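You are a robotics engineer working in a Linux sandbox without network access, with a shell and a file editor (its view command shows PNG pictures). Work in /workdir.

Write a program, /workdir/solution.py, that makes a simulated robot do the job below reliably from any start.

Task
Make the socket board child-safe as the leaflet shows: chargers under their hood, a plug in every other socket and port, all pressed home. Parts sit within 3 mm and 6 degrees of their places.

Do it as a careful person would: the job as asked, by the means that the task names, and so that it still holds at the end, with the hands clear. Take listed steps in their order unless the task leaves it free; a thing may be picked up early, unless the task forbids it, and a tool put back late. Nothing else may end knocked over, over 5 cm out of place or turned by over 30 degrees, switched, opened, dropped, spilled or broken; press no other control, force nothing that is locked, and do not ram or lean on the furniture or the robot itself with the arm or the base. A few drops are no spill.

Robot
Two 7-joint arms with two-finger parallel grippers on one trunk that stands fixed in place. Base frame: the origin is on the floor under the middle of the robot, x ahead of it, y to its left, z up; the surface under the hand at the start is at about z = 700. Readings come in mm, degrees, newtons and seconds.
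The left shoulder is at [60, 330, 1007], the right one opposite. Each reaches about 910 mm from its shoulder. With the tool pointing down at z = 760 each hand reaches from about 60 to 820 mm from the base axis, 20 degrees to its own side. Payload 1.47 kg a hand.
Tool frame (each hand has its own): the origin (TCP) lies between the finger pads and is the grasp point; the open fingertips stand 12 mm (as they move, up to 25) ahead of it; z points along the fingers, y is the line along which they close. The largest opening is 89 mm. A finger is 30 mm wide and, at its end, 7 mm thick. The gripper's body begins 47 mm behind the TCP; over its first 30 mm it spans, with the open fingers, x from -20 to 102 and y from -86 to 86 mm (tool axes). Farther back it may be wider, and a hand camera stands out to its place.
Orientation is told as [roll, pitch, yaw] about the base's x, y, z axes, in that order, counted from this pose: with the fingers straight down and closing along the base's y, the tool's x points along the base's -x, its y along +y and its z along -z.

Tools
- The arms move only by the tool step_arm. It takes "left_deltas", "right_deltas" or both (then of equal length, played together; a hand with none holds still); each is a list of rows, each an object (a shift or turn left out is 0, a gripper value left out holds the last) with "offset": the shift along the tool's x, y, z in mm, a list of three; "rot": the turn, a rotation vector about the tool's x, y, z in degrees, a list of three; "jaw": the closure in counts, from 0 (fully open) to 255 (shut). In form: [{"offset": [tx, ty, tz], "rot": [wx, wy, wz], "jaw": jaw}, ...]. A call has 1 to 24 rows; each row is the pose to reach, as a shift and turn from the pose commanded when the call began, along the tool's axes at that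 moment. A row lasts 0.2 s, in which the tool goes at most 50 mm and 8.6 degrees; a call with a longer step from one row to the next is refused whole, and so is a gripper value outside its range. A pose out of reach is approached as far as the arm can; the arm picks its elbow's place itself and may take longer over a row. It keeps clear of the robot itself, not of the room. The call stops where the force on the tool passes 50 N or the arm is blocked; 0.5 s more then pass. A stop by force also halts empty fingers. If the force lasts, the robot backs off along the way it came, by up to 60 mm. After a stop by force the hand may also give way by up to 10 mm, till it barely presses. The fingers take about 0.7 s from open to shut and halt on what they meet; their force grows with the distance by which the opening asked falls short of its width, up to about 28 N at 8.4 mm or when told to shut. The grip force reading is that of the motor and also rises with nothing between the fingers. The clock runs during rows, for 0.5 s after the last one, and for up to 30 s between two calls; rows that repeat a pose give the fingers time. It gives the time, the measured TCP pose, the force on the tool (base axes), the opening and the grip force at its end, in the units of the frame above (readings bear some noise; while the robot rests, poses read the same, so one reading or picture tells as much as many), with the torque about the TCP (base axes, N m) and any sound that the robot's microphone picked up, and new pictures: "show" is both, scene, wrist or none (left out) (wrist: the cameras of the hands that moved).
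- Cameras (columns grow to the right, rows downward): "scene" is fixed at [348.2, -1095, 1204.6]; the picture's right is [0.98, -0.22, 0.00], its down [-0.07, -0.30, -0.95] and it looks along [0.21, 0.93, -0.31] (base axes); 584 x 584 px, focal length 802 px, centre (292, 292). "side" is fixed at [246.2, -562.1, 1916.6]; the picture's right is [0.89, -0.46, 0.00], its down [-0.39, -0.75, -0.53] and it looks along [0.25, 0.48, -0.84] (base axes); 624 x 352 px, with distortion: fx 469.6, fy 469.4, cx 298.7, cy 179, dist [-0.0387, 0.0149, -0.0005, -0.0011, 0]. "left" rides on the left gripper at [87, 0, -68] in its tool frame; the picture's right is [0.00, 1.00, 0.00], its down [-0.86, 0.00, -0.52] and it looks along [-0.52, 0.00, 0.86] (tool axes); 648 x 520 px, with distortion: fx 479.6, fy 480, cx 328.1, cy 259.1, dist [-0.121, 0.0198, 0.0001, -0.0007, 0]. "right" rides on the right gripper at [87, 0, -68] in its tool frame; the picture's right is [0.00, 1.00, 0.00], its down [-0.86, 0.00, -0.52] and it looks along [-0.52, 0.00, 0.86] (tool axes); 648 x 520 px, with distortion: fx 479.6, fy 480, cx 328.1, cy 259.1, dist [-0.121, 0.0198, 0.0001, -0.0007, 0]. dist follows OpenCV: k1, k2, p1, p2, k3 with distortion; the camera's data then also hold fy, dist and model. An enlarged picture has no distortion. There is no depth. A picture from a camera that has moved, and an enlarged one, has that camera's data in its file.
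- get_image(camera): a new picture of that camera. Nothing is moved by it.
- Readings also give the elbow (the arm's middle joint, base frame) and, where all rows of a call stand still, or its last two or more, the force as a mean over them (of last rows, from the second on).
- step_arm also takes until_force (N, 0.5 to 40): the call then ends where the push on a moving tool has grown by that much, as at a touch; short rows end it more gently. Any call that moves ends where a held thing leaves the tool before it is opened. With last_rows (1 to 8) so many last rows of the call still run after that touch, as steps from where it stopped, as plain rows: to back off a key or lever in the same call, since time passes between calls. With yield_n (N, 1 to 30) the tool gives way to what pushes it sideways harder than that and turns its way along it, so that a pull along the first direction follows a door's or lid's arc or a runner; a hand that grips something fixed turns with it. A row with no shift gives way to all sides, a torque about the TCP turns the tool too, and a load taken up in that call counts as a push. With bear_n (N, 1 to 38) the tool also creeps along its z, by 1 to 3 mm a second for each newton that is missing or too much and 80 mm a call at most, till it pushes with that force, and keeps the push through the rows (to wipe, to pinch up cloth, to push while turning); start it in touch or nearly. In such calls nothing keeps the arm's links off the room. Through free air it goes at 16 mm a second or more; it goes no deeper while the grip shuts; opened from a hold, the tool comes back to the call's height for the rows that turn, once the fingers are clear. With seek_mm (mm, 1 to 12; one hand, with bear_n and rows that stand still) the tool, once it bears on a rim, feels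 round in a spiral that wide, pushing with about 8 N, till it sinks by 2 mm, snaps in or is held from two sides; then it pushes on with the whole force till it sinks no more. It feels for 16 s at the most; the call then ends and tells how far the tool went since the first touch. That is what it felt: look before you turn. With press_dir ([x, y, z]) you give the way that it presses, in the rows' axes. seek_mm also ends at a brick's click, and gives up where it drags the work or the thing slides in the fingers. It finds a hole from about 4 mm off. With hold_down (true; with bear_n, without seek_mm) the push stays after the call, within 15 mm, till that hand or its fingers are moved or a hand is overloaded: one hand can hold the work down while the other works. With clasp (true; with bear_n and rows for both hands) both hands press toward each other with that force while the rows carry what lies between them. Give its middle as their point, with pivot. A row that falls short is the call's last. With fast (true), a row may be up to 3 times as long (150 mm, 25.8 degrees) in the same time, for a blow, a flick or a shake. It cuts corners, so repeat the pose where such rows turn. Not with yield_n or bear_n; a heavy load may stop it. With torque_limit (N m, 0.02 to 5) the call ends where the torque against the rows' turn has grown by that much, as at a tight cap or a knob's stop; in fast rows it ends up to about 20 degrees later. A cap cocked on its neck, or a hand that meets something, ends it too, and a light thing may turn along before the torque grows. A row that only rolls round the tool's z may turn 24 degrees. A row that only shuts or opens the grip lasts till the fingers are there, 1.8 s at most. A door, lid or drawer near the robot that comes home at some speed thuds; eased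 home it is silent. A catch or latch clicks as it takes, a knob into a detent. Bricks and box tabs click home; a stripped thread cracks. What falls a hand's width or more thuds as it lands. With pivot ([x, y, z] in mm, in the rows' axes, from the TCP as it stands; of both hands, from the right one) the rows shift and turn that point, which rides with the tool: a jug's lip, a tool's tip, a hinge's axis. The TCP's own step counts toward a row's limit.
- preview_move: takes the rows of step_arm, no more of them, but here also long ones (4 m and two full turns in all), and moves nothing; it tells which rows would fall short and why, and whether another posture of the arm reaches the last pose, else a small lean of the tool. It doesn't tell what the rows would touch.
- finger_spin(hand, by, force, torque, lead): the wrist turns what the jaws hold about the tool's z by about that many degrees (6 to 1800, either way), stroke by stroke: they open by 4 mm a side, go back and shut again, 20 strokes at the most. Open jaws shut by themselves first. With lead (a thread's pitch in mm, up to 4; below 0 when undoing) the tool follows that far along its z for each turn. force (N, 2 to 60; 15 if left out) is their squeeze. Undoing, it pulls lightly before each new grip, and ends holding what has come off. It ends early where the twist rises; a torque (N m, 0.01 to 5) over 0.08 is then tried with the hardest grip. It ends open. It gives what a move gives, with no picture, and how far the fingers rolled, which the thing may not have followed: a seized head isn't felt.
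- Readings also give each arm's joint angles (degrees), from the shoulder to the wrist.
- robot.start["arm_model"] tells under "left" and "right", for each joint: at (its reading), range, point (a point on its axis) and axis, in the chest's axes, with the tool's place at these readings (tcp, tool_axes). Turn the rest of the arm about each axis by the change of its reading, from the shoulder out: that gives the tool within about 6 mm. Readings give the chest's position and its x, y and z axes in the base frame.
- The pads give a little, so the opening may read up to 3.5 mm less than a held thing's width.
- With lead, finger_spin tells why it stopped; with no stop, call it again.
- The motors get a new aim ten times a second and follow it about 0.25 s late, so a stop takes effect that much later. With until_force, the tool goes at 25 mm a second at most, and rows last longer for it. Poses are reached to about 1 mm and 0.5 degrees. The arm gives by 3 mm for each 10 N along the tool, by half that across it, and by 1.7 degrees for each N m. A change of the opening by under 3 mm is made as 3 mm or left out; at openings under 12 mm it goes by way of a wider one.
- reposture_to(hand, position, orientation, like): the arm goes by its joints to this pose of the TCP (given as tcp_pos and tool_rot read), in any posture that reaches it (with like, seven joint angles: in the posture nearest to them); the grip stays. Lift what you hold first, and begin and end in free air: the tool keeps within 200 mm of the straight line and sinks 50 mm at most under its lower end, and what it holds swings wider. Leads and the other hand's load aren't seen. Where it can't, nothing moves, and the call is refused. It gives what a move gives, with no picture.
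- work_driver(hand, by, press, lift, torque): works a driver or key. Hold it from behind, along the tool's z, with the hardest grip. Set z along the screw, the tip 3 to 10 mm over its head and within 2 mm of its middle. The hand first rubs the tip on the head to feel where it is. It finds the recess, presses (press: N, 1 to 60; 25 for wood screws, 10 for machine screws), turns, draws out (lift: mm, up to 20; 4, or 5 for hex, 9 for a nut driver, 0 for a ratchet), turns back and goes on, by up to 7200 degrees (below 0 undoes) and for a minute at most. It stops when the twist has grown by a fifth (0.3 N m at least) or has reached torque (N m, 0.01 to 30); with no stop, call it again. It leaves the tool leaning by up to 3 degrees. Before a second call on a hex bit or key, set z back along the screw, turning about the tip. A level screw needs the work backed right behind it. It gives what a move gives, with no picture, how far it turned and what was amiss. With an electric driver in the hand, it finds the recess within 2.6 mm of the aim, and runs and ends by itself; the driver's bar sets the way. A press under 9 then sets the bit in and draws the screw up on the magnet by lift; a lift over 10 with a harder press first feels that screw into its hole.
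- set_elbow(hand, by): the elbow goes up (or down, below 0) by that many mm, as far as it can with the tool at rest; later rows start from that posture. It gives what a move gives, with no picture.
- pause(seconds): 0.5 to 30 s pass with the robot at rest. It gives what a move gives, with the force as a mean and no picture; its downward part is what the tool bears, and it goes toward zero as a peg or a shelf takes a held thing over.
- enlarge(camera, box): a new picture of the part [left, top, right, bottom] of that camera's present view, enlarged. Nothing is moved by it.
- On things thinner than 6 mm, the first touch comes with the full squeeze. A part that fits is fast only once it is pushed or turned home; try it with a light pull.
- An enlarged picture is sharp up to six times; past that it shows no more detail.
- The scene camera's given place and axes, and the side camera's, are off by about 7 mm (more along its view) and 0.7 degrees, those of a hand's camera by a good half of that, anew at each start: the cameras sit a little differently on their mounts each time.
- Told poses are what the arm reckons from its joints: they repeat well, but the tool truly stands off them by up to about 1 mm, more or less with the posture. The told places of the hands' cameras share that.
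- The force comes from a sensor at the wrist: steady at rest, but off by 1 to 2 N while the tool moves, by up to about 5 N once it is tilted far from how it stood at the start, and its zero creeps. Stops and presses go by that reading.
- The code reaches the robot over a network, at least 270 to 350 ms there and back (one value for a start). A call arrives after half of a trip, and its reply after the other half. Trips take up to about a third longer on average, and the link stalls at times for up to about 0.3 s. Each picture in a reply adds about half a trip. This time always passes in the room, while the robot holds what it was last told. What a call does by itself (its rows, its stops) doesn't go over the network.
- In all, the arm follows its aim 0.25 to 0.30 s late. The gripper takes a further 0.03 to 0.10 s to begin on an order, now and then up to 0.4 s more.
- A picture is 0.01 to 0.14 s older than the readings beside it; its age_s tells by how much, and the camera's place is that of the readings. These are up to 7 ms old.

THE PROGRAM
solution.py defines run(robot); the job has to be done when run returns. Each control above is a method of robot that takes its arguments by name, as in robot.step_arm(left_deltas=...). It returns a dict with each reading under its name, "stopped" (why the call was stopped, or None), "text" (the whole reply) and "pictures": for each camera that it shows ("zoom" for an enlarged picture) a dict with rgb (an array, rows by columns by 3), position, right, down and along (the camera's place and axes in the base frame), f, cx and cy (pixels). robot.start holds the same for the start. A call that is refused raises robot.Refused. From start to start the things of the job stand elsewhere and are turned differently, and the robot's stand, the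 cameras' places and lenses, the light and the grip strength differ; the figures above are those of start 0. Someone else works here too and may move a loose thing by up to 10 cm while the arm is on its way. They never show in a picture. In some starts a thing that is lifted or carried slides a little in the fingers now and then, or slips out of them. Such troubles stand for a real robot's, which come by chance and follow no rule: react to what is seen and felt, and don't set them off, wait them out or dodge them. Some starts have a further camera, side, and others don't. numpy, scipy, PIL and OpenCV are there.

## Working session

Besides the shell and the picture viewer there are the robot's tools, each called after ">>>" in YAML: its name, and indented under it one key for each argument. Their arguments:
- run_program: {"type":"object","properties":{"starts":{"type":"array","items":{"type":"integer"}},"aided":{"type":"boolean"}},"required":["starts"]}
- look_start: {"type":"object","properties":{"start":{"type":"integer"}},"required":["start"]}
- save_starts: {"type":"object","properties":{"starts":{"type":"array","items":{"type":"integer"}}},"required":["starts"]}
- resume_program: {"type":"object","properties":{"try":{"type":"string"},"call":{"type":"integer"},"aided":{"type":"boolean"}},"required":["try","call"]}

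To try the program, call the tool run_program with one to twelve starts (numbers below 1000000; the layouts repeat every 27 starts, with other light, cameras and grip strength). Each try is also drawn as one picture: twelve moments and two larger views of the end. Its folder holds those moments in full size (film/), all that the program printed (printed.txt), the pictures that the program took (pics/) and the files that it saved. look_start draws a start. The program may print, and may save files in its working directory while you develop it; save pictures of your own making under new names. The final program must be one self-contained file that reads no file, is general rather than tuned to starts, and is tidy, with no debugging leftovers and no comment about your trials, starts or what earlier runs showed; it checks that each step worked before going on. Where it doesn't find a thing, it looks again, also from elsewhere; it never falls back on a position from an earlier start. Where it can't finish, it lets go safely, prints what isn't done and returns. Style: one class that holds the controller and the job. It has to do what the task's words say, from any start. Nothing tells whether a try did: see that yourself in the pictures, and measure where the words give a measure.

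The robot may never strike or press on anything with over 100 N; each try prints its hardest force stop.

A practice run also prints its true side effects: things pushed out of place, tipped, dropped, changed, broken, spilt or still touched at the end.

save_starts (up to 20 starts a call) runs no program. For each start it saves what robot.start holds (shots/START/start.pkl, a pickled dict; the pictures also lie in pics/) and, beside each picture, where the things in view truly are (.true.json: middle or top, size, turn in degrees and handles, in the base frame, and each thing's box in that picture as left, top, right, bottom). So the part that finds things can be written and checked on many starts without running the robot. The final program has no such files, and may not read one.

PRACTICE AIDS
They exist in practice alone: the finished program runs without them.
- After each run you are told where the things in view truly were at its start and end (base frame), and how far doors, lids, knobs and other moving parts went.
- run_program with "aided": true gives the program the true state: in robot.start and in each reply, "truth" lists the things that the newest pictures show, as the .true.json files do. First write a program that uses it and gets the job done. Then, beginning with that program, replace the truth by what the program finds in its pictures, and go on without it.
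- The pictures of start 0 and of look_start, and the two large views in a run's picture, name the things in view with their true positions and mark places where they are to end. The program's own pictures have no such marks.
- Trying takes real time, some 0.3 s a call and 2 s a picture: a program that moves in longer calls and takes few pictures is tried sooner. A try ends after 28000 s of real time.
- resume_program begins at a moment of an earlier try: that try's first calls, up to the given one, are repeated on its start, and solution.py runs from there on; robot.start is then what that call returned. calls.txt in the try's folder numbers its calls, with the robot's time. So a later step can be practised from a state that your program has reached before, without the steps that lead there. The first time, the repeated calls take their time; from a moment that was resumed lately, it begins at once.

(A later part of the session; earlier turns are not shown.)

```bash
cd /workdir; cat src/a_geometry.py src/b_shapes.py
```

```text
"""Makes the socket board child-safe: safety plugs, port plugs, chargers, then the hood.

Lengths are in mm, forces in N; poses are 4 x 4 matrices in the base frame unless named otherwise.
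"""
import itertools
from functools import lru_cache
from types import SimpleNamespace

import cv2
import numpy as np
from scipy.ndimage import maximum_filter1d
from scipy.optimize import least_squares
from scipy.spatial import ConvexHull
from scipy.spatial.transform import Rotation, Slerp

# ---------------------------------------------------------------- poses

UP = np.array([0.0, 0.0, 1.0])
FINGERS_DOWN = np.diag([-1.0, 1.0, -1.0])


def unit(v):
    return v / (np.linalg.norm(v, axis=-1, keepdims=True) + 1e-12)


def wrap(degrees):
    return (degrees + 180.0) % 360.0 - 180.0


def turn(rotvec):
    """Rotation matrices of rotation vectors given in degrees."""
    return Rotation.from_rotvec(np.array(rotvec, float), degrees=True).as_matrix()


def rotvec_of(rotation):
    return Rotation.from_matrix(rotation).as_rotvec(degrees=True)


def about(axis, degrees):
    """Rotation matrices about the coordinate axis with this index."""
    angle = np.radians(degrees)
    i, j = (axis + 1) % 3, (axis + 2) % 3
    out = np.zeros(np.shape(angle) + (3, 3))
    out[..., axis, axis] = 1.0
    out[..., i, i] = out[..., j, j] = np.cos(angle)
    out[..., j, i] = np.sin(angle)
    out[..., i, j] = -np.sin(angle)
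    return out


def pose(position=(0, 0, 0), rotation=np.eye(3)):
    position = np.asarray(position, float)
    out = np.zeros(np.broadcast_shapes(position.shape[:-1], rotation.shape[:-2]) + (4, 4))
    out[..., :3, :3], out[..., :3, 3], out[..., 3, 3] = rotation, position, 1.0
    return out


def inverse(frame):
    rotation = np.swapaxes(frame[..., :3, :3], -1, -2)
    return pose(-np.einsum("...ij,...j->...i", rotation, frame[..., :3, 3]), rotation)


def apply(frame, points):
    """Points (n, 3) carried by one pose, or by each of many."""
    return np.asarray(points, float) @ np.swapaxes(frame[..., :3, :3], -1, -2) + frame[..., None, :3, 3]


def shifted(frame, offset):
    out = frame.copy()
    out[..., :3, 3] += offset
    return out


def apart(a, b):
    """Distance and angle between two poses."""
    return np.linalg.norm(a[:3, 3] - b[:3, 3]), np.linalg.norm(rotvec_of(a[:3, :3].T @ b[:3, :3]))


def angle_between(a, b):
    return np.degrees(np.arccos(np.clip(np.sum(unit(a) * unit(b), -1), -1.0, 1.0)))


def swing(start, end):
    """Rotation vector of the shortest turn from one direction to another."""
    axis = np.cross(start, end)
    if np.linalg.norm(axis) < 1e-9:
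        axis = np.cross(start, [1.0, 0.0, 0.0])
    return unit(axis) * angle_between(start, end)


def lattice(*axes):
    return np.stack(np.meshgrid(*axes, indexing="ij"), -1).reshape(-1, len(axes)).astype(float)


# ---------------------------------------------------------------- the arm

UPPER_ARM = np.array([52.5, 0.0, 293.0])
FOREARM = np.array([-77.5, 0.0, 342.5])
WRIST_TO_TCP = np.array([-76.0, 0.0, 246.8])
FLANGE = np.diag([-1.0, -1.0, 1.0])
EASY_STRETCH, FULL_STRETCH = 615.0, 646.5


def arm_of(start, hand):
    """Shoulder, joint signs and joint ranges of one arm."""
    model = start["arm_model"][hand]
    side = np.sign(model["axis"][0][2])
    return SimpleNamespace(shoulder=np.add(start["chest position"], model["point"][0]),
                           signs=np.array([side, 1, side, 1, side, 1, side]), ranges=np.array(model["range"]))


def stretch(arm, tools):
    """Least distance from shoulder to wrist that these tool poses need."""
    axis = tools[..., :3, 2]
    flange = tools[..., :3, 3] - WRIST_TO_TCP[2] * axis - arm.shoulder
    along = np.sum(flange * axis, -1)
    across = np.sqrt(np.maximum(np.sum(flange * flange, -1) - along ** 2, 0.0))
    return np.hypot(across + WRIST_TO_TCP[0], along)


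def posture(arm, tool):
    """The easiest elbow-up joint angles for a tool pose and their cost, or None if there are none."""
    q7 = np.arange(-168.0, 169.0, 3.0)
    hand = tool[:3, :3] @ FLANGE @ about(2, -q7)
    wrist = tool[:3, 3] - hand @ WRIST_TO_TCP - arm.shoulder
    span = np.linalg.norm(wrist, axis=1)
    upper, fore = np.linalg.norm(UPPER_ARM), np.linalg.norm(FOREARM)
    bend = np.arccos(np.clip((span ** 2 - upper ** 2 - fore ** 2) / (2 * upper * fore), -1, 1))
    q4 = np.degrees(bend) + angle_between(UPPER_ARM, FOREARM)
    in_forearm = about(1, -q4) @ UPPER_ARM + FOREARM
    in_hand = np.einsum("nji,nj->ni", hand, wrist)
    ratio = in_forearm[:, 2] / np.hypot(in_hand[:, 0], in_hand[:, 2])
    best = None
    for wrist_side, shoulder_side in itertools.product((1, -1), repeat=2):
        q6 = wrap(np.degrees(wrist_side * np.arccos(np.clip(ratio, -1, 1))
                             - np.arctan2(in_hand[:, 0], in_hand[:, 2])))
        bent = np.einsum("nij,nj->ni", about(1, q6), in_hand)
        q5 = wrap(np.degrees(np.arctan2(0.0, in_forearm[:, 0]) - np.arctan2(bent[:, 1], bent[:, 0])))
        top = hand @ about(1, -q6) @ about(2, -q5) @ about(1, -q4)
        q1 = np.degrees(np.arctan2(shoulder_side * top[:, 1, 2], shoulder_side * top[:, 0, 2]))
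        q2 = shoulder_side * np.degrees(np.arccos(np.clip(top[:, 2, 2], -1, 1)))
        q3 = np.degrees(np.arctan2(shoulder_side * top[:, 2, 1], -shoulder_side * top[:, 2, 0]))
        joints = np.stack([q1, q2, q3, q4, q5, q6, q7], 1) * arm.signs
        free = ((joints > arm.ranges[:, 0] + 5) & (joints < arm.ranges[:, 1] - 5)).all(1)
        normal = top[:, :, 1]
        lean = angle_between(normal, np.cross(UP, wrist))
        cost = ((lean / 30) ** 2 + (q5 / 70) ** 2 + (q3 / 120) ** 2 + (np.maximum(abs(q7) - 145, 0) / 15) ** 2
                + np.maximum(span - EASY_STRETCH, 0) / 10 + np.maximum(q6 - 120, 0) / 15)
        cost[~free | (span > FULL_STRETCH) | (abs(ratio) > 1) | (lean > 50) | (abs(q5) > 105) | (q6 < 12)] = np.inf
        i = np.argmin(cost)
        if np.isfinite(cost[i]) and (best is None or cost[i] < best.cost):
            best = SimpleNamespace(joints=joints[i], cost=cost[i], lean=lean[i])
    return best


def elbow_lean(arm, joints):
    """How far the plane of the arm leans from the upright at these joint angles."""
    q1, q2, q3, q4 = (joints * arm.signs)[:4]
    top = about(2, q1) @ about(1, q2) @ about(2, q3)
    return angle_between(top[:, 1], np.cross(UP, top @ (UPPER_ARM + about(1, q4) @ FOREARM)))


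def lean_and_spin(rotation):
    """A tool's orientation as a lean from straight down, after a spin about the vertical."""
    lean = swing(-UP, rotation[:, 2])
    upright = turn(-lean) @ rotation @ FINGERS_DOWN
    return lean, np.degrees(np.arctan2(upright[1, 0], upright[0, 0]))


def tool_rotation(lean, spin):
    return turn(lean) @ about(2, spin) @ FINGERS_DOWN


# ---------------------------------------------------------------- the gripper

FULL_GAP = 88.8
FINGER_HALF, FINGER_THICK, PAD_LENGTH = 15.3, 7.0, 38.0
CAMERA_MOUNT = pose([87.0, 0.0, -68.0], about(1, -31.14) @ about(2, 90.0))


def tip_reach(gap):
    """How far the fingertips stand ahead of the TCP."""
    return np.sqrt(55.0 ** 2 - (gap / 2 - 8.5) ** 2) - 29.6


def finger_boxes(gap):
    """Opposite corners of the pads, their backs and the knuckles, in the tool frame."""
    tip, inner = tip_reach(gap), gap / 2
    one = np.array([[[-FINGER_HALF, inner, tip - 40], [FINGER_HALF, inner + FINGER_THICK, tip]],
                    [[-8.5, inner + FINGER_THICK, tip - 40], [8.5, inner + 14, tip - 8.5]],
                    [[-14.0, inner + 1, tip - 62], [14.0, inner + 21, tip - 40]]])
    return np.concatenate([one, one * [1, -1, 1]])


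def box_corners(low, high):
    return lattice(*zip(low, high))


def box_edges(low, high, step):
    """Points along the edges of a box."""
    ticks = [np.linspace(a, b, int(np.ceil(abs(b - a) / step)) + 1) for a, b in zip(low, high)]
    points = lattice(*ticks)
    return points[(np.isclose(points, low) | np.isclose(points, high)).sum(1) >= 2]


@lru_cache(maxsize=None)
def finger_points(gap):
    """Outline of the front ends of both fingers."""
    boxes = finger_boxes(gap)[[0, 1, 3, 4]]
    return np.vstack([box_edges(*box, 7.7 if i % 2 else 5.2) for i, box in enumerate(boxes)])


@lru_cache(maxsize=None)
def body_points(gap):
    """Outline of the knuckles, the gripper's body, its camera and the wrist."""
    tip, inner = tip_reach(gap), gap / 2
    knuckles = [box_edges(*box, 15.0) for box in finger_boxes(gap)[[2, 5]]]
    links = lattice([-7, 7], [-0.39 * gap - 52, 0.39 * gap + 52], [tip - 66, tip - 82])
    housing = [box_edges([-25, -51, -60], [25, 51, -46], 17.0), box_edges([-37, -48, -153], [37, 48, -125], 30.0),
               box_edges([-57, -18, -119], [-30, 18, -82], 13.0)]
    camera = apply(CAMERA_MOUNT, box_edges([-20, -15, -27], [20, 15, 0], 14.0))
    rings = [apply(pose([0, 0, z], about(2, np.arange(0, 360, 45))), [[40, 0, 0]])[:, 0] for z in (-180, -230, -285)]
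    return np.vstack(knuckles + [links, [[0, inner + 33, tip - 55], [0, -inner - 33, tip - 55]]]
                     + housing + [camera] + rings)


# ---------------------------------------------------------------- the things of the job

def block(size, centre, corner=0.0, edge=0.0):
    """A convex piece: a box with rounded upright corners and rounded rims."""
    half = np.array(size) / 2
    points = []
    for quarter, arc, rim, side in lattice(range(4), np.linspace(0, 90, 5), (0, 45, 90), (-1, 1)):
        heading, rim = np.radians(quarter * 90 + arc), np.radians(rim)
        middle = np.radians(quarter * 90 + 45)
        flat = np.sign([np.cos(middle), np.sin(middle)]) * (half[:2] - corner)
        flat += (corner - edge + edge * np.cos(rim)) * np.array([np.cos(heading), np.sin(heading)])
        points.append([*flat, side * (half[2] - edge + edge * np.sin(rim))])
    return SimpleNamespace(frame=pose(centre), half=half, round=corner, edge=edge, pin=False,
                           points=np.unique(np.round(points, 4), axis=0) + centre)


def blade(size, x, y, yaw=0.0, taper=(0.35, 0.8, 2.0)):
    """A convex piece: a flat pin with a tapered tip that hangs under the seating plane."""
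    half = np.array(size) / 2
    frame = pose([x, y, -half[2]], about(2, yaw))
    shank = box_corners(-half + [0, 0, taper[2]], half)
    tip = box_corners(-half + [taper[0], taper[1], 0], half * [1, 1, -1] - [taper[0], taper[1], 0])
    return SimpleNamespace(frame=frame, half=half, pin=True, points=apply(frame, np.vstack([shank, tip])))


def rectangle(x, y, z, width, height, corner, step=4.0):
    """Points and outward normals along the straight sides of a level, rounded rectangle."""
    half, points, normals = (width / 2, height / 2), [], []
    for axis, sign in itertools.product((0, 1), (-1, 1)):
        run = half[1 - axis] - corner
        for along in np.linspace(-run, run, max(3, int(2 * run / step) + 1)):
            point, normal = np.array([x, y, z], float), np.zeros(3)
            point[axis] += sign * half[axis]
            point[1 - axis] += along
            normal[axis] = sign
            points.append(point)
            normals.append(normal)
    return np.array(points), np.array(normals)


def resting_ways(pieces, middle):
    """The ways a part can lie on a level surface: its rotation, its height and how far it may rock."""
    points = np.vstack([piece.points for piece in pieces])
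    ways = []
    for plane in np.unique(np.round(ConvexHull(points).equations, 3), axis=0):
        rotation = turn(swing(unit(plane[:3]), -UP))
        placed = (points - middle) @ rotation.T
        depth = -placed[:, 2].min()
        feet = cv2.convexHull(placed[placed[:, 2] < 0.25 - depth, :2].astype(np.float32))
        margin = cv2.pointPolygonTest(feet, (0.0, 0.0), True) if len(feet) > 2 else -1.0
        if margin > 1.0:
            ways.append(SimpleNamespace(rotation=rotation, height=depth - (rotation @ middle)[2],
                                        rock=np.degrees(np.arctan2(margin, depth)), depth=depth))
    kept = []
    for way in sorted(ways, key=lambda way: (round(way.depth, 1), -way.rock)):
        if all(angle_between(way.rotation[2], other.rotation[2]) > 12 for other in kept):
            kept.append(way)
    return kept


def part(name, pieces, seats, grips, entry, press, mark=None, outlet=None):
    """A kind of part. Its frame lies where it meets the board, with z up when it is seated.

    grips lists (piece, closing axis, whether it can be pressed home so); entry is the height at which it
    begins to engage, press the force that seats it. A keyed plug has a mark; a charger has an outlet and bare pins.
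    """
    volumes = [np.prod(piece.half) for piece in pieces]
    middle = np.average([piece.frame[:3, 3] for piece in pieces], axis=0, weights=volumes)
    points = np.vstack([piece.points for piece in pieces])
    return SimpleNamespace(name=name, pieces=pieces, seats=[pose(seat) for seat in seats], grips=grips, entry=entry,
                           press=press, mark=mark, outlet=outlet, middle=middle, points=points,
                           shadow=ConvexHull(points).area / 4.4,
                           coloured=[piece for piece in pieces if not (outlet and piece.pin)],
                           radius=np.linalg.norm(points - middle, axis=1).max(), top=points[:, 2].max(),
                           twins=[pose()] if mark is not None else [pose(), pose(rotation=about(2, 180))],
                           ways=resting_ways(pieces, middle))


def bare_body(kind):
    """A kind as it shows when its pins are hidden in the board."""
    return SimpleNamespace(**{**vars(kind), "coloured": [piece for piece in kind.pieces if not piece.pin]})


def middle_of(kind, frame):
    return apply(frame, kind.middle[None])[..., 0, :]


def placed(kind, rotation, middle):
    """The pose of a part that has this rotation and its middle here."""
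    return pose(middle - rotation @ kind.middle, rotation)


def turn_between(kind, a, b):
    """The angle between two poses of a part, whichever of its like ends is taken."""
    return min(apart(a @ twin, b)[1] for twin in kind.twins)


STRIP_Y, STRIP_SIZE, BOARD_HEIGHT, PAD_HEIGHT, CHANNEL_DEPTH = 44.0, (399.0, 56.0), 41.5, 8.0, 29.5

THREE_PIN = part(
    "three-pin plug",
    [block((24, 12, 14), (0, 0, 10), 2.0, 2.0), block((36, 36, 3), (0, 0, 1.5), 6.0, 1.0),
     blade((1.5, 6.3, 17), 0, 6.1), blade((1.5, 6.3, 17), -6.8, -6.15, -30), blade((1.5, 6.3, 17), 6.8, -6.15, 30)],
    seats=[(-160 + 56 * i, STRIP_Y, 0) for i in range(6)],
    grips=[(0, 1, True), (0, 0, True), (1, 0, False), (1, 1, False)], entry=17.0, press=30.0,
    mark=np.array([[-4.0, 9.0, 3.1], [4.0, 9.0, 3.1], [0.0, 16.0, 3.1]]))
TWO_PIN = part(
    "two-pin plug",
    [block((20, 12, 14), (0, 0, 10), 2.0, 2.0), block((30, 22, 3), (0, 0, 1.5), 6.0, 1.0),
     blade((1.5, 6.3, 16), -6.3, 0), blade((1.5, 6.3, 16), 6.3, 0)],
    seats=[(-40 + 42 * i, -STRIP_Y, 0) for i in range(3)],
    grips=[(0, 1, True), (0, 0, True), (1, 0, False), (1, 1, False)], entry=16.0, press=30.0)
PORT_PLUG = part(
    "port plug",
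    [block((13, 18, 15), (0, 0, 7.5), 2.0, 2.0), blade((4.5, 12, 9), 0, 0, taper=(0.5, 0.5, 1.0))],
    seats=[(88 + 30 * i, -STRIP_Y, 0) for i in range(4)],
    grips=[(0, 1, True), (0, 0, True), (0, 2, False)], entry=9.0, press=24.0)
CHARGER = part(
    "charger",
    [block((28, 34, 40), (0, 0, 20), 4.0, 4.0), blade((1.5, 6.3, 16), -6.3, 0), blade((1.5, 6.3, 16), 6.3, 0)],
    seats=[(-170 + 39 * i, -STRIP_Y, PAD_HEIGHT) for i in range(3)],
    grips=[(0, 1, True), (0, 0, True)], entry=16.0, press=30.0, outlet=rectangle(0, 0, 40, 12.1, 5.2, 1.0, 1.4))
HOOD = part(
    "hood",
    [block((44, 14, 16), (0, 0, 64.6), 3.0, 3.0), block((131, 51, 56.6), (0, 0, 28.3), 0.5, 0.5)],
    seats=[(-132, -STRIP_Y, 0)],
    grips=[(0, 1, True), (0, 0, True), (1, 1, True), (1, 2, False)], entry=PAD_HEIGHT, press=30.0)
LEAFLET_ORDER = (THREE_PIN, TWO_PIN, PORT_PLUG, CHARGER, HOOD)

# The two strips, the chargers' pad, the switch, the base, the mains plug and the two runs of its cord.
BOARD_PIECES = [block((*STRIP_SIZE, 30), (0, STRIP_Y, -15)), block((*STRIP_SIZE, 30), (0, -STRIP_Y, -15)),
                block((123, 43, PAD_HEIGHT), (-132, -STRIP_Y, PAD_HEIGHT / 2)), block((24, 26, 8), (172, STRIP_Y, 4)),
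                block((432, 202, 12), (1, 11, -CHANNEL_DEPTH - 6)), block((50, 34, 30), (-122, 92, -15)),
                block((320, 36, 8), (55, 90, -25)), block((14, 150, 14), (208, 31, -20))]


def board_lines():
    """The printed outlines round the sockets (dark or light lines) and the strips' rims (shade 0)."""
    printed = [(THREE_PIN, 39.7, 39.7, 8, -1), (TWO_PIN, 32.3, 26.7, 6, -1), (PORT_PLUG, 15.2, 22.8, 4, -1),
               (CHARGER, 32.2, 35.8, 7, 1)]
    runs = [(*rectangle(*seat[:3, 3], width, height, corner), shade)
            for kind, width, height, corner, shade in printed for seat in kind.seats]
    runs += [(*rectangle(0, y, 0, *STRIP_SIZE, 4, 7.0), 0) for y in (STRIP_Y, -STRIP_Y)]
    return SimpleNamespace(points=np.vstack([run[0] for run in runs]), normals=np.vstack([run[1] for run in runs]),
                           shade=np.concatenate([np.full(len(run[0]), run[2]) for run in runs]))


BOARD_LINES = board_lines()
LEAFLET_WIDTH, LEAFLET_SLOPE = 425.0, np.array([150.0, 0.0, 265.0])
TABLE_LEVEL, MAT_HEIGHT, RACK_HEIGHT, RAIL_WIDTH = 700.0, 15.0, 20.0, 12.0
CELL, MAP_CORNER, MAP_SIZE = 2.0, np.array([50.0, -900.0]), np.array([1300.0, 1800.0])
```

```bash
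cd /workdir; cat src/c_vision.py
```

```text
# ---------------------------------------------------------------- pictures

def told_frame(picture):
    """The camera's pose as the robot reckons it; its axes are right, down and along."""
    axes = np.column_stack([picture["right"], picture["down"], picture["along"]])
    return pose(picture["position"], Rotation.from_matrix(axes).as_matrix())


def view_of(picture, hand, told_mount, gap):
    """A picture freed of distortion, with the pose and the opening of the hand that took it."""
    rgb = picture["rgb"]
    inside = np.ones(rgb.shape[:2], np.uint8)
    lens = np.array([[picture["f"], 0, picture["cx"]], [0, picture.get("fy", picture["f"]), picture["cy"]], [0, 0, 1]])
    ideal = lens.copy()
    ideal[1, 1] = picture["f"]
    if "dist" in picture:
        ideal[:2, 2] += 20
        size = (rgb.shape[1] + 40, rgb.shape[0] + 40)
        maps = cv2.initUndistortRectifyMap(lens, np.array(picture["dist"]), None, ideal, size, cv2.CV_32FC1)
        rgb = cv2.remap(rgb, *maps, cv2.INTER_CUBIC, borderMode=cv2.BORDER_REPLICATE)
        inside = cv2.remap(inside, *maps, cv2.INTER_NEAREST)
    return SimpleNamespace(rgb=rgb.astype(np.float32), inside=inside, f=picture["f"], centre=ideal[:2, 2],
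                           hand=hand, gap=gap, told_tool=told_frame(picture) @ inverse(told_mount))


def develop(view, mount, bias, white):
    """Gives a view its true camera pose, its colour measures and the mask of what the fingers leave clear."""
    view.tool = shifted(view.told_tool, bias)
    view.camera = view.tool @ mount
    smooth = np.log(cv2.GaussianBlur(view.rgb, (0, 0), 1.0) / np.float32(white) + 4)
    view.red, view.blue = smooth[..., 0] - smooth[..., 1], smooth[..., 2] - smooth[..., 1]
    view.light, view.pale = smooth.mean(2) - np.percentile(smooth[::4, ::4], 70), smooth.min(2)
    view.grey = np.log(cv2.GaussianBlur(view.rgb.mean(2), (0, 0), 0.6) + 4)
    view.clear = view.inside.copy()
    for low, high in finger_boxes(view.gap):
        margin = np.sign(high - low) * 0.9
        paint(view.clear, view, apply(view.tool, box_corners(low - margin, high + margin)), 0)
    return view


def project(view, points):
    """Pixels of points in the base frame."""
    local = (points - view.camera[:3, 3]) @ view.camera[:3, :3]
    return view.f * local[..., :2] / np.maximum(local[..., 2:], 1.0) + view.centre


def grain(view, points):
    """The width of a pixel at these points."""
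    return np.maximum((points - view.camera[:3, 3]) @ view.camera[:3, 2], 1.0) / view.f


def rays(view, pixels):
    """Directions in the base frame through these pixels, scaled to unit depth."""
    flat = (pixels - view.centre) / view.f
    return np.concatenate([flat, np.ones_like(flat[..., :1])], -1) @ view.camera[:3, :3].T


def on_level(view, pixels, z):
    """Where the rays through these pixels meet a level plane."""
    direction = rays(view, pixels)
    return view.camera[:3, 3] + direction * (z - view.camera[2, 3]) / np.minimum(direction[..., 2:], -0.05)


def sample(image, pixels, outside=0.0):
    """An image's values at pixels given as a list or as a table."""
    table = np.float32(pixels if pixels.ndim == 3 else pixels[None])
    if not table.size:
        return np.zeros(pixels.shape[:-1], image.dtype)
    values = cv2.remap(image, table, None, cv2.INTER_LINEAR, borderValue=outside)
    return values if pixels.ndim == 3 else values[0]


def fill_hull(canvas, pixels, value):
    hull = cv2.convexHull(np.int32(np.round(np.clip(pixels, -2e4, 2e4) * 8)))
    cv2.fillConvexPoly(canvas, hull, value, shift=3)


def paint(canvas, view, points, value):
    """Fills the outline of a convex thing."""
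    fill_hull(canvas, project(view, points), value)


def paint_pieces(canvas, view, pieces, frame, value):
    for piece in pieces:
        paint(canvas, view, apply(frame, piece.points), value)


# ---------------------------------------------------------------- fitting shapes to edges

def match_edges(view, image, frame, points, normals, shade, reach, contrast, clear, backups=()):
    """Finds the edge or line near each model point, across the given direction in the picture.

    shade is 0 where the image falls outward, else the sign of a thin line; a step either way in the backup images
    counts as a weak fall. Each find is a plane through the camera.
    """
    placed = apply(frame, points)
    pixels, width = project(view, placed), grain(view, placed)
    stride = max(1.0, 0.3 / np.median(width)) if shade.any() else 1.0
    count = int(max(2.0, reach / np.median(width) / stride)) + 3
    steps = np.arange(-count, count + 1)
    across = pixels[:, None] + (stride * steps)[:, None] * normals[:, None]
    along = stride * (normals[:, ::-1] * [1, -1])[:, None]

    def filtered(image):
        profile = np.mean([sample(image, across + shift * along) for shift in (-1.5, 0, 1.5)], axis=0)
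        line = profile[:, 2:-2] - (profile[:, :-4] + profile[:, 4:]) / 2
        fall = (profile[:, :-4] + profile[:, 1:-3] - profile[:, 3:-1] - profile[:, 4:]) / 2
        return np.where(shade[:, None] == 0, fall, shade[:, None] * line - 0.25 * abs(profile[:, :-4] - profile[:, 4:]))

    response = filtered(image)
    if backups:
        step = np.linalg.norm([filtered(backup) for backup in backups], axis=0)
        response = np.maximum(response, 1.6 * contrast * np.tanh(step / 0.16))
    usable = cv2.erode(sample(clear, across), np.ones((1, 5)))[:, 2:-2] > 0
    peaks = usable & (response >= maximum_filter1d(response, 3, axis=1))
    strength = np.tanh(response / 1.2) if backups else response
    best = 1 + np.argmax((strength * peaks * np.exp(-0.7 * (steps[2:-2] / count) ** 2))[:, 1:-1], axis=1)
    before, top, after = (response[np.arange(len(best)), best + i] for i in (-1, 0, 1))
    offset = stride * (steps[2:-2][best] + np.clip(0.5 * (after - before) / np.maximum(2 * top - before - after, 1e-6),
                                                   -0.5, 0.5))
    tried = usable[:, count - 2]
    found = tried & peaks[np.arange(len(best)), best] & (top > contrast)
    edge = (pixels + offset[:, None] * normals)[found]
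    planes = unit(np.cross(rays(view, edge), rays(view, edge + along[found, 0])))
    return SimpleNamespace(view=view, points=points[found], planes=planes @ view.camera[:3, :3], tried=tried.sum(),
                           shade=shade[found], sigma=0.08 + 0.3 * width[found])


def misfit(match, frame, camera):
    """How far each model point lies from the plane of its edge."""
    return np.sum(apply(inverse(camera) @ frame, match.points) * match.planes, axis=1)


def agreement(matches, frame):
    """The share of the sought edge points that lie where this pose puts them, and their number."""
    close = sum((abs(misfit(match, frame, match.view.camera)) < 2.5 * match.sigma).sum() for match in matches)
    return close / max(sum(match.tried for match in matches), 1), close


def nudge(vector):
    return pose(vector[:3], turn(vector[3:]))


def settle(frame, matches, reach, expected, basis, spread):
    """The pose that best fits the edges; spread is how far it may stray from the expected one in basis' axes."""
    points = np.vstack([match.points for match in matches])
    planes = np.vstack([match.planes @ match.view.camera[:3, :3].T for match in matches]) @ basis[:3, :3]
    sigma = np.concatenate([match.sigma for match in matches])
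    to_basis = inverse(basis)
    for tolerance in (reach, reach / 2, reach / 4):
        error = np.concatenate([misfit(match, frame, match.view.camera) for match in matches])
        slopes = np.hstack([planes, np.radians(np.cross(apply(to_basis @ frame, points), planes))])
        tolerance = np.maximum(tolerance, 1.5 * sigma)
        weight = 0.25 / (tolerance * (1 + (error / tolerance) ** 2)) ** 2
        stray = to_basis @ frame @ inverse(expected) @ basis
        stray = np.concatenate([stray[:3, 3], rotvec_of(stray[:3, :3])])
        stiffness = 1 / np.square(spread)
        step = np.linalg.solve(slopes.T @ (weight[:, None] * slopes) + np.diag(stiffness),
                               -slopes.T @ (weight * error) - stiffness * stray)
        frame = basis @ nudge(step) @ to_basis @ frame
    return pose(frame[:3, 3], Rotation.from_matrix(frame[:3, :3]).as_matrix())


def picture_normals(view, frame, points, normals):
    """Outward directions in the picture of level model edges."""
    ahead = project(view, apply(frame, points + np.cross(UP, normals))) - project(view, apply(frame, points))
    return unit(ahead[:, ::-1] * [-1, 1])


# ---------------------------------------------------------------- the board

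def from_above(view, image, level, cell=CELL):
    """An image laid onto a level plane, on the grid of the map."""
    ticks = np.stack(np.meshgrid(*(np.arange(0, span, cell) for span in MAP_SIZE)), -1) + MAP_CORNER
    return sample(image, project(view, np.dstack([ticks, np.full(ticks.shape[:2], level)])))


def best_match(view, level, images, patterns, yaws):
    """The level pose at which patterns, each a list of (outline, value), best match images of the view."""
    cell, half, best = 4.0, 60, (-np.inf,)
    images = [from_above(view, np.float32(image * view.clear), level, cell) for image in images]
    for yaw in yaws:
        score = 0.0
        for image, pattern in zip(images, patterns):
            template = np.zeros((2 * half + 1, 2 * half + 1), np.float32)
            for outline, value in pattern:
                fill_hull(template, (outline @ about(2, yaw).T)[:, :2] / cell + half, value)
            score = score + cv2.matchTemplate(image, template, cv2.TM_CCORR)
        _, top, _, place = cv2.minMaxLoc(score)
        best = max(best, (top, yaw, place))
    return pose([*((np.array(best[2]) + half) * cell + MAP_CORNER), level], about(2, best[1])), best[0] * cell ** 2


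def guess_board(view, level):
    """The board's rough pose, from its white strips on a dark base and its blue pad."""
    first, second, pad, _, base = (piece.points for piece in BOARD_PIECES[:5])
    pale = np.clip(view.pale - np.percentile(view.pale[view.clear > 0], 93) + 0.6, -0.5, 0.5)
    blue = np.clip(view.blue - view.red - 0.3, -0.3, 0.5)
    patterns = [[(base, -0.85), (first, 1), (second, 1), (pad, -0.3)], [(pad, 1)]]
    return best_match(view, level, [pale, blue], patterns, range(0, 360, 3))[0]


def match_board(view, frame, reach, clear):
    """Matches the rims of the strips and, once near, the printed outlines."""
    lines = BOARD_LINES
    eye = apply(inverse(frame), view.camera[None, :3, 3])
    turned_away = np.sum((eye - lines.points) * lines.normals, axis=1) < 0
    chosen = np.where(lines.shade == 0, turned_away, reach < 5)
    points, shade = lines.points[chosen], lines.shade[chosen]
    normals = picture_normals(view, frame, points, lines.normals[chosen])
    match = match_edges(view, view.grey, frame, points, normals, shade, reach, np.where(shade == 0, 0.25, 0.02), clear)
    match.sigma[match.shade == 0] += 0.2
    return match


def match_plugs(plugs, frame, reach):
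    """Matches the outlines of seated plugs, each given as (kind, seat, view of its colour), as rough board edges."""
    matches = []
    for kind, seat, patch in plugs:
        match = match_outline(bare_body(kind), frame @ seat, patch, reach)
        match.points, match.sigma = apply(seat, match.points), match.sigma + 0.4
        matches.append(match)
    return matches


def fit_board(view, start, spread, clear, plugs, reaches):
    """The board's pose in one view, with the share and the number of the edges that agree, and the printed ones."""
    frame = start
    for reach in reaches:
        matches = [match_board(view, frame, reach, clear)] + match_plugs(plugs, frame, max(reach, 1.2))
        frame = settle(frame, matches, reach, start, start, spread)
    share, count = agreement(matches, frame)
    return SimpleNamespace(frame=frame, share=share, count=count, lines=matches[0],
                           tried=sum(match.tried for match in matches))


def calibrate(matches, board, mount):
    """The camera's true mount and the board's pose from views of several sides, and how well the worst view agrees."""
    def errors(change):
        frame, camera = board @ nudge(change[:6]), mount @ nudge(change[6:])
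        return [misfit(match, frame, match.view.tool @ camera) / (match.sigma + 0.2) for match in matches]

    change = least_squares(lambda change: np.concatenate(errors(change) + [change[6:] / [3, 3, 3, 0.3, 0.3, 0.3]]),
                           np.zeros(12), loss="soft_l1").x
    return mount @ nudge(change[6:]), board @ nudge(change[:6]), min(np.mean(abs(view) < 4) for view in errors(change))


def white_of(view, board):
    """The colour that the camera gives to the white strips."""
    pixels = project(view, apply(board, lattice(np.arange(-60, 150, 3), [-67, -21, 20, 68], [0])))
    colours = sample(view.rgb, pixels)[sample(view.clear, pixels) > 0]
    white = np.median(colours, axis=0)
    return white / white.mean()


# ---------------------------------------------------------------- loose parts

def likeness(view, kind):
    """How surely each pixel has the colour of this kind: over 1 is sure, under -1 surely not."""
    red, blue, light = view.red, view.blue, view.light
    if kind.name == THREE_PIN.name:
        return (red + np.minimum(blue, 0) - 0.19) / 0.12
    if kind.name == TWO_PIN.name:
        return (-red - 1.3 * abs(blue + 0.12) - 0.12) / 0.18
    if kind.name == PORT_PLUG.name:
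        return (-blue - 2 * np.maximum(red - 0.26, 0) + 0.15 * np.clip(light, -1, 0) - 0.62) / 0.14
    if kind.name == CHARGER.name:
        tint = np.minimum(blue - red + 0.2, blue + 0.6 * red + 0.15)
        return np.minimum(tint / 0.13, (-light - 0.3 - 1.5 * np.maximum(blue - red - 0.35, 0)) / 0.2)
    return (blue - red - 0.22) / 0.35


def blobs(view, kind, clear, level):
    """Rough middles of what may be parts of this kind, each with how well it is seen."""
    mask = cv2.morphologyEx(np.uint8(likeness(view, kind) > 0) & clear, cv2.MORPH_OPEN, np.ones((3, 3)))
    count, labels, stats, centres = cv2.connectedComponentsWithStats(mask)
    found = []
    for label in range(1, count):
        width = grain(view, on_level(view, centres[label], level))
        share = stats[label, cv2.CC_STAT_AREA] * width ** 2 / kind.shadow
        if not 0.3 < share < 3.5:
            continue
        blob = np.uint8(labels == label)
        whole = not (cv2.dilate(blob, np.ones((5, 5))) > clear).any()
        pixels = np.float32(np.argwhere(blob)[:, ::-1])
        stop = (cv2.TERM_CRITERIA_MAX_ITER, 20, 0)
        for centre in cv2.kmeans(pixels, max(1, int(share + 0.3)), None, stop, 2, cv2.KMEANS_PP_CENTERS)[2]:
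            place = on_level(view, centre, level)
            found.append((whole - angle_between(view.camera[:3, 3] - place, UP) / 90, place))
    return found


def patch_of(view, kind, clear, middle, width, glare=False):
    """A view cut down to the surroundings of one part, with pixels of this width.

    With glare, any edge may stand for the outline where a glossy face does not show the part's colour.
    """
    half = int((1.25 * kind.radius + 14) / width)
    scale = grain(view, middle) / width
    shift = half - scale * project(view, middle)

    def cut(image):
        if scale < 0.7:
            image = cv2.GaussianBlur(image, (0, 0), 0.4 / scale)
        return cv2.warpAffine(image, np.column_stack([np.eye(2) * scale, shift]), (2 * half + 1, 2 * half + 1))

    limit = 3.0 if kind.name == HOOD.name else 1.0
    like = cut(np.float32(np.clip(likeness(view, kind), -limit, limit)))
    clear, light = np.uint8(cut(np.float32(clear)) > 0.9), cut(view.light)
    return SimpleNamespace(f=view.f * scale, centre=view.centre * scale + shift, camera=view.camera, tool=view.tool,
                           edges=-light / 0.3 if kind.name == CHARGER.name else like, evidence=np.clip(like, -1, 1) * clear,
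                           light=light, backups=(light, cut(view.blue - view.red)) if glare else (), clear=clear,
                           width=width, blur=max(scale, 1.0))


def tinted(view, kind, clear):
    """A whole view as a patch that shows the edges of one kind's colour."""
    return SimpleNamespace(**{**vars(view), "edges": np.float32(np.clip(likeness(view, kind), -1, 1)), "clear": clear,
                              "blur": 1.5, "backups": ()})


def silhouette(kind, frame, patch, pieces=None):
    canvas = np.zeros(patch.clear.shape, np.uint8)
    paint_pieces(canvas, patch, kind.coloured if pieces is None else pieces, frame, 1)
    return canvas


def match_outline(kind, frame, patch, reach, pins=()):
    """Matches the outline of a part, or only that of its bare pins, against the edges of its colour."""
    points, normals = [], []
    for piece in pins or kind.coloured:
        pixels = project(patch, apply(frame, piece.points))
        ring = cv2.convexHull(np.float32(pixels), returnPoints=False)[:, 0]
        ring = np.append(ring, ring[0])
        sides = np.diff(pixels[ring], axis=0)
        run = np.append(0, np.cumsum(np.linalg.norm(sides, axis=1)))
        stops = np.arange(0, run[-1], 4.0)
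        points.append(np.column_stack([np.interp(stops, run, values) for values in piece.points[ring].T]))
        normals.append(unit(sides[np.searchsorted(run, stops, "right") - 1, ::-1] * [1, -1]))
    points, normals = np.vstack(points), np.vstack(normals)
    beyond = project(patch, apply(frame, points))[:, None] + normals[:, None] * np.array([[2.5], [5.0]])
    outer = ~sample(silhouette(kind, frame, patch, [*kind.coloured, *pins]), beyond).any(1)
    return match_edges(patch, patch.edges, frame, points[outer], normals[outer], np.zeros(outer.sum()), reach,
                       0.55 / patch.blur ** 0.5, patch.clear, patch.backups)


def match_outlet(kind, frame, patches, reach):
    """Matches the light line round a charger's outlet in the patches that look onto it."""
    matches = []
    for patch in patches if kind.outlet else ():
        points, normals = kind.outlet
        if angle_between(patch.camera[:3, 3] - apply(frame, points)[0], frame[:3, 2]) < 72:
            matches.append(match_edges(patch, patch.light, frame, points, picture_normals(patch, frame, points, normals),
                                       np.ones(len(points)), reach, 0.05, patch.clear))
            matches[-1].sigma += 0.08
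    return matches


def fit_part(kind, frame, patches, spread, basis=None, reaches=(4, 2.5, 1.5, 0.8, 0.4)):
    """The part's pose that best fits its outlines, and the share of them that agrees."""
    expected = frame
    basis = pose(middle_of(kind, frame)) if basis is None else basis
    for reach in reaches:
        matches = [match_outline(kind, frame, patch, reach) for patch in patches]
        matches += match_outlet(kind, frame, patches, min(reach, 2))
        frame = settle(frame, matches, reach, expected, basis, spread)
    return frame, agreement(matches, frame)[0]


def contrast_of(kind, frame, patches):
    """How well the part's colour fills its outline and stops there, from -1 to 1."""
    values = []
    for patch in patches:
        inside = silhouette(kind, frame, patch)
        size = 2 * int(max(3 / patch.width, 4)) + 1
        ring = cv2.dilate(inside, np.ones((size, size))) > cv2.dilate(inside, np.ones((3, 3)))
        inside, ring = (inside & patch.clear) > 0, ring & (patch.clear > 0)
        if inside.any() and ring.any():
            values.append((patch.evidence[inside].mean() - patch.evidence[ring].mean()) / 2)
    return np.mean(values) if values else 0.0


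def merit(kind, frame, patch):
    """How well a pose explains the part's colour, its shading and its mark, as an area."""
    eye = apply(inverse(frame), patch.camera[None, :3, 3])
    faces = np.zeros(patch.clear.shape, np.uint8)
    layers = sorted(kind.coloured, key=lambda piece: piece.frame[2, 3] * np.sign(eye[0, 2]))
    for number, piece in enumerate(layers):
        corners = box_corners(-piece.half, piece.half)
        for axis, side in enumerate(apply(inverse(piece.frame), eye)[0]):
            if abs(side) > piece.half[axis]:
                face = corners[corners[:, axis] * side > 0]
                paint(faces, patch, apply(frame @ piece.frame, face), 2 + 3 * number + axis)
        if kind.mark is not None and piece is kind.pieces[1] and eye[0, 2] > 0:
            paint(faces, patch, apply(frame, kind.mark), 1)
    whole = silhouette(kind, frame, patch) > 0
    body = silhouette(kind, frame, patch, [piece for piece in kind.coloured if not piece.pin]) > 0
    hidden_pin = -0.3 if frame[2, 2] > 0.7 else -1.0
    gain = np.where(body, patch.evidence, np.maximum(patch.evidence, hidden_pin))[whole].sum()
    gain -= 3 * patch.evidence[faces == 1].sum()
    lit = whole & (patch.evidence > 0.5) & (faces > 1)
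    if lit.sum() > 20:
        labels, light = faces[lit], patch.light[lit] - patch.light[lit].mean()
        explained = np.sum(np.bincount(labels, light) ** 2 / np.maximum(np.bincount(labels), 1))
        gain += 0.15 * lit.sum() * explained / (np.sum(light ** 2) + 1e-3 * lit.sum())
    details = match_outlet(kind, frame, [patch], 0.5)
    if kind.outlet and frame[2, 2] < 0.7:
        details.append(match_outline(kind, frame, patch, 0.8, kind.pieces[1:]))
        details[-1].sigma += 0.2
    return gain * patch.width ** 2 + sum(400 * (agreement([match], frame)[0] - 0.4) for match in details
                                         if match.tried > 12)


def meeting_point(origins, directions, guess):
    """The point nearest to some rays; along a single ray, the one nearest to the guess."""
    across = np.eye(3) - directions[:, :, None] * directions[:, None, :]
    return np.linalg.solve(across.sum(0) + 1e-3 * np.eye(3), np.einsum("nij,nj->i", across, origins) + 1e-3 * guess)


def candidates(kind, patches, guess):
    """Resting poses at all yaws, each shifted to where it covers most of the colour; the best come first."""
    origins = np.array([patch.camera[:3, 3] for patch in patches])
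    margin = int(13 / patches[0].width)
    found = []
    for way, yaw in itertools.product(kind.ways, range(0, 360, 15)):
        frame = placed(kind, about(2, yaw) @ way.rotation, guess)
        gain, directions = 0.0, []
        for patch in patches:
            template = np.float32(silhouette(kind, frame, patch)[margin:-margin, margin:-margin])
            _, top, _, place = cv2.minMaxLoc(cv2.matchTemplate(patch.evidence, template, cv2.TM_CCORR))
            gain += top
            directions.append(unit(rays(patch, project(patch, guess) + place - margin)))
        found.append((gain, placed(kind, frame[:3, :3], meeting_point(origins, np.array(directions), guess))))
    return [frame for _, frame in sorted(found, key=lambda entry: -entry[0])]


def reconcile(kind, frame, patches):
    """Shifts the patches' cameras, within the arm's error, so that all see the part's middle at one point."""
    middles = np.array([middle_of(kind, fit_part(kind, frame, [patch], [2, 2, 2, 4, 4, 4])[0]) for patch in patches])
    origins = np.array([patch.camera[:3, 3] for patch in patches])
    directions = unit(middles - origins)
    common = meeting_point(origins, directions, middle_of(kind, frame))
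    for patch, miss, direction in zip(patches, common - origins, directions):
        patch.camera = shifted(patch.camera, np.clip(miss - (miss @ direction) * direction, -1.5, 1.5))


def locate(kind, views, clears, guess, floor):
    """The pose of a loose part over this floor, near a guess of its middle, with the share of its outline that agrees."""
    def sunk(frame):
        return max(floor - 3 - apply(frame, kind.points)[:, 2].min(), 0)

    def best_of(frames):
        fits = [fit_part(kind, frame, fine, [8, 8, 8, 6, 6, 15]) for frame in frames]
        return max(fits, key=lambda fit: sum(merit(kind, fit[0], patch) - 40 * sunk(fit[0]) for patch in fine))

    coarse = [patch_of(view, kind, clear, guess, kind.radius / 24) for view, clear in zip(views, clears)]
    starts = []
    for frame in sorted(candidates(kind, coarse, guess), key=lambda frame: sunk(frame) > 4):
        if len(starts) < 10 and all(turn_between(kind, frame, other) > 24 for other in starts):
            starts.append(frame)
    middle = middle_of(kind, starts[0])
    fine = [patch_of(view, kind, clear, middle, kind.radius / 110, kind is CHARGER) for view, clear in zip(views, clears)]
    best = best_of(starts)[0]
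    reconcile(kind, best, fine)
    hub, turns = kind.pieces[0].frame, [about(2, yaw) for yaw in (0, 90, 180, 270)] + [about(0, 180)]
    if kind in (PORT_PLUG, CHARGER):
        turns = [about(axis, angle) @ about(2, yaw) for yaw in (0, 90)
                 for axis, angle in ((0, 0), (0, 90), (0, 180), (0, 270), (1, 90), (1, 270))]
    frame, share = best_of([best @ hub @ pose(rotation=rotation) @ inverse(hub) for rotation in turns])
    return frame, min(share, contrast_of(kind, frame, fine) + 0.2)


def follow(kind, frames, view, clear, spread, basis=None):
    """The pose of a part near a known one or near some less likely ones, with the share of its edges that agrees."""
    patch = patch_of(view, kind, clear, middle_of(kind, frames[0]), kind.radius / 170, glare=True)
    best, top = (frames[0], 0.0), 0.0
    for start in frames:
        for reaches in ((1.5, 1.2, 0.9, 0.6, 0.4, 0.3), (4, 2.5, 1.5, 1.2, 0.9, 0.6, 0.4, 0.3)):
            frame, share = fit_part(kind, start, [patch], spread, basis, reaches)
            share = min(share, contrast_of(kind, frame, [patch]) + 0.4)
            outlet = [match for match in match_outlet(kind, frame, [patch], 0.5) if match.tried > 12]
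            share = (share + agreement(outlet, frame)[0]) / 2 if outlet else share
            score = share - 0.007 * apart(frame, frames[0])[1]
            if score > top + 0.02:
                best, top = (frame, share), score
        if best[1] > 0.8:
            break
    return best
```

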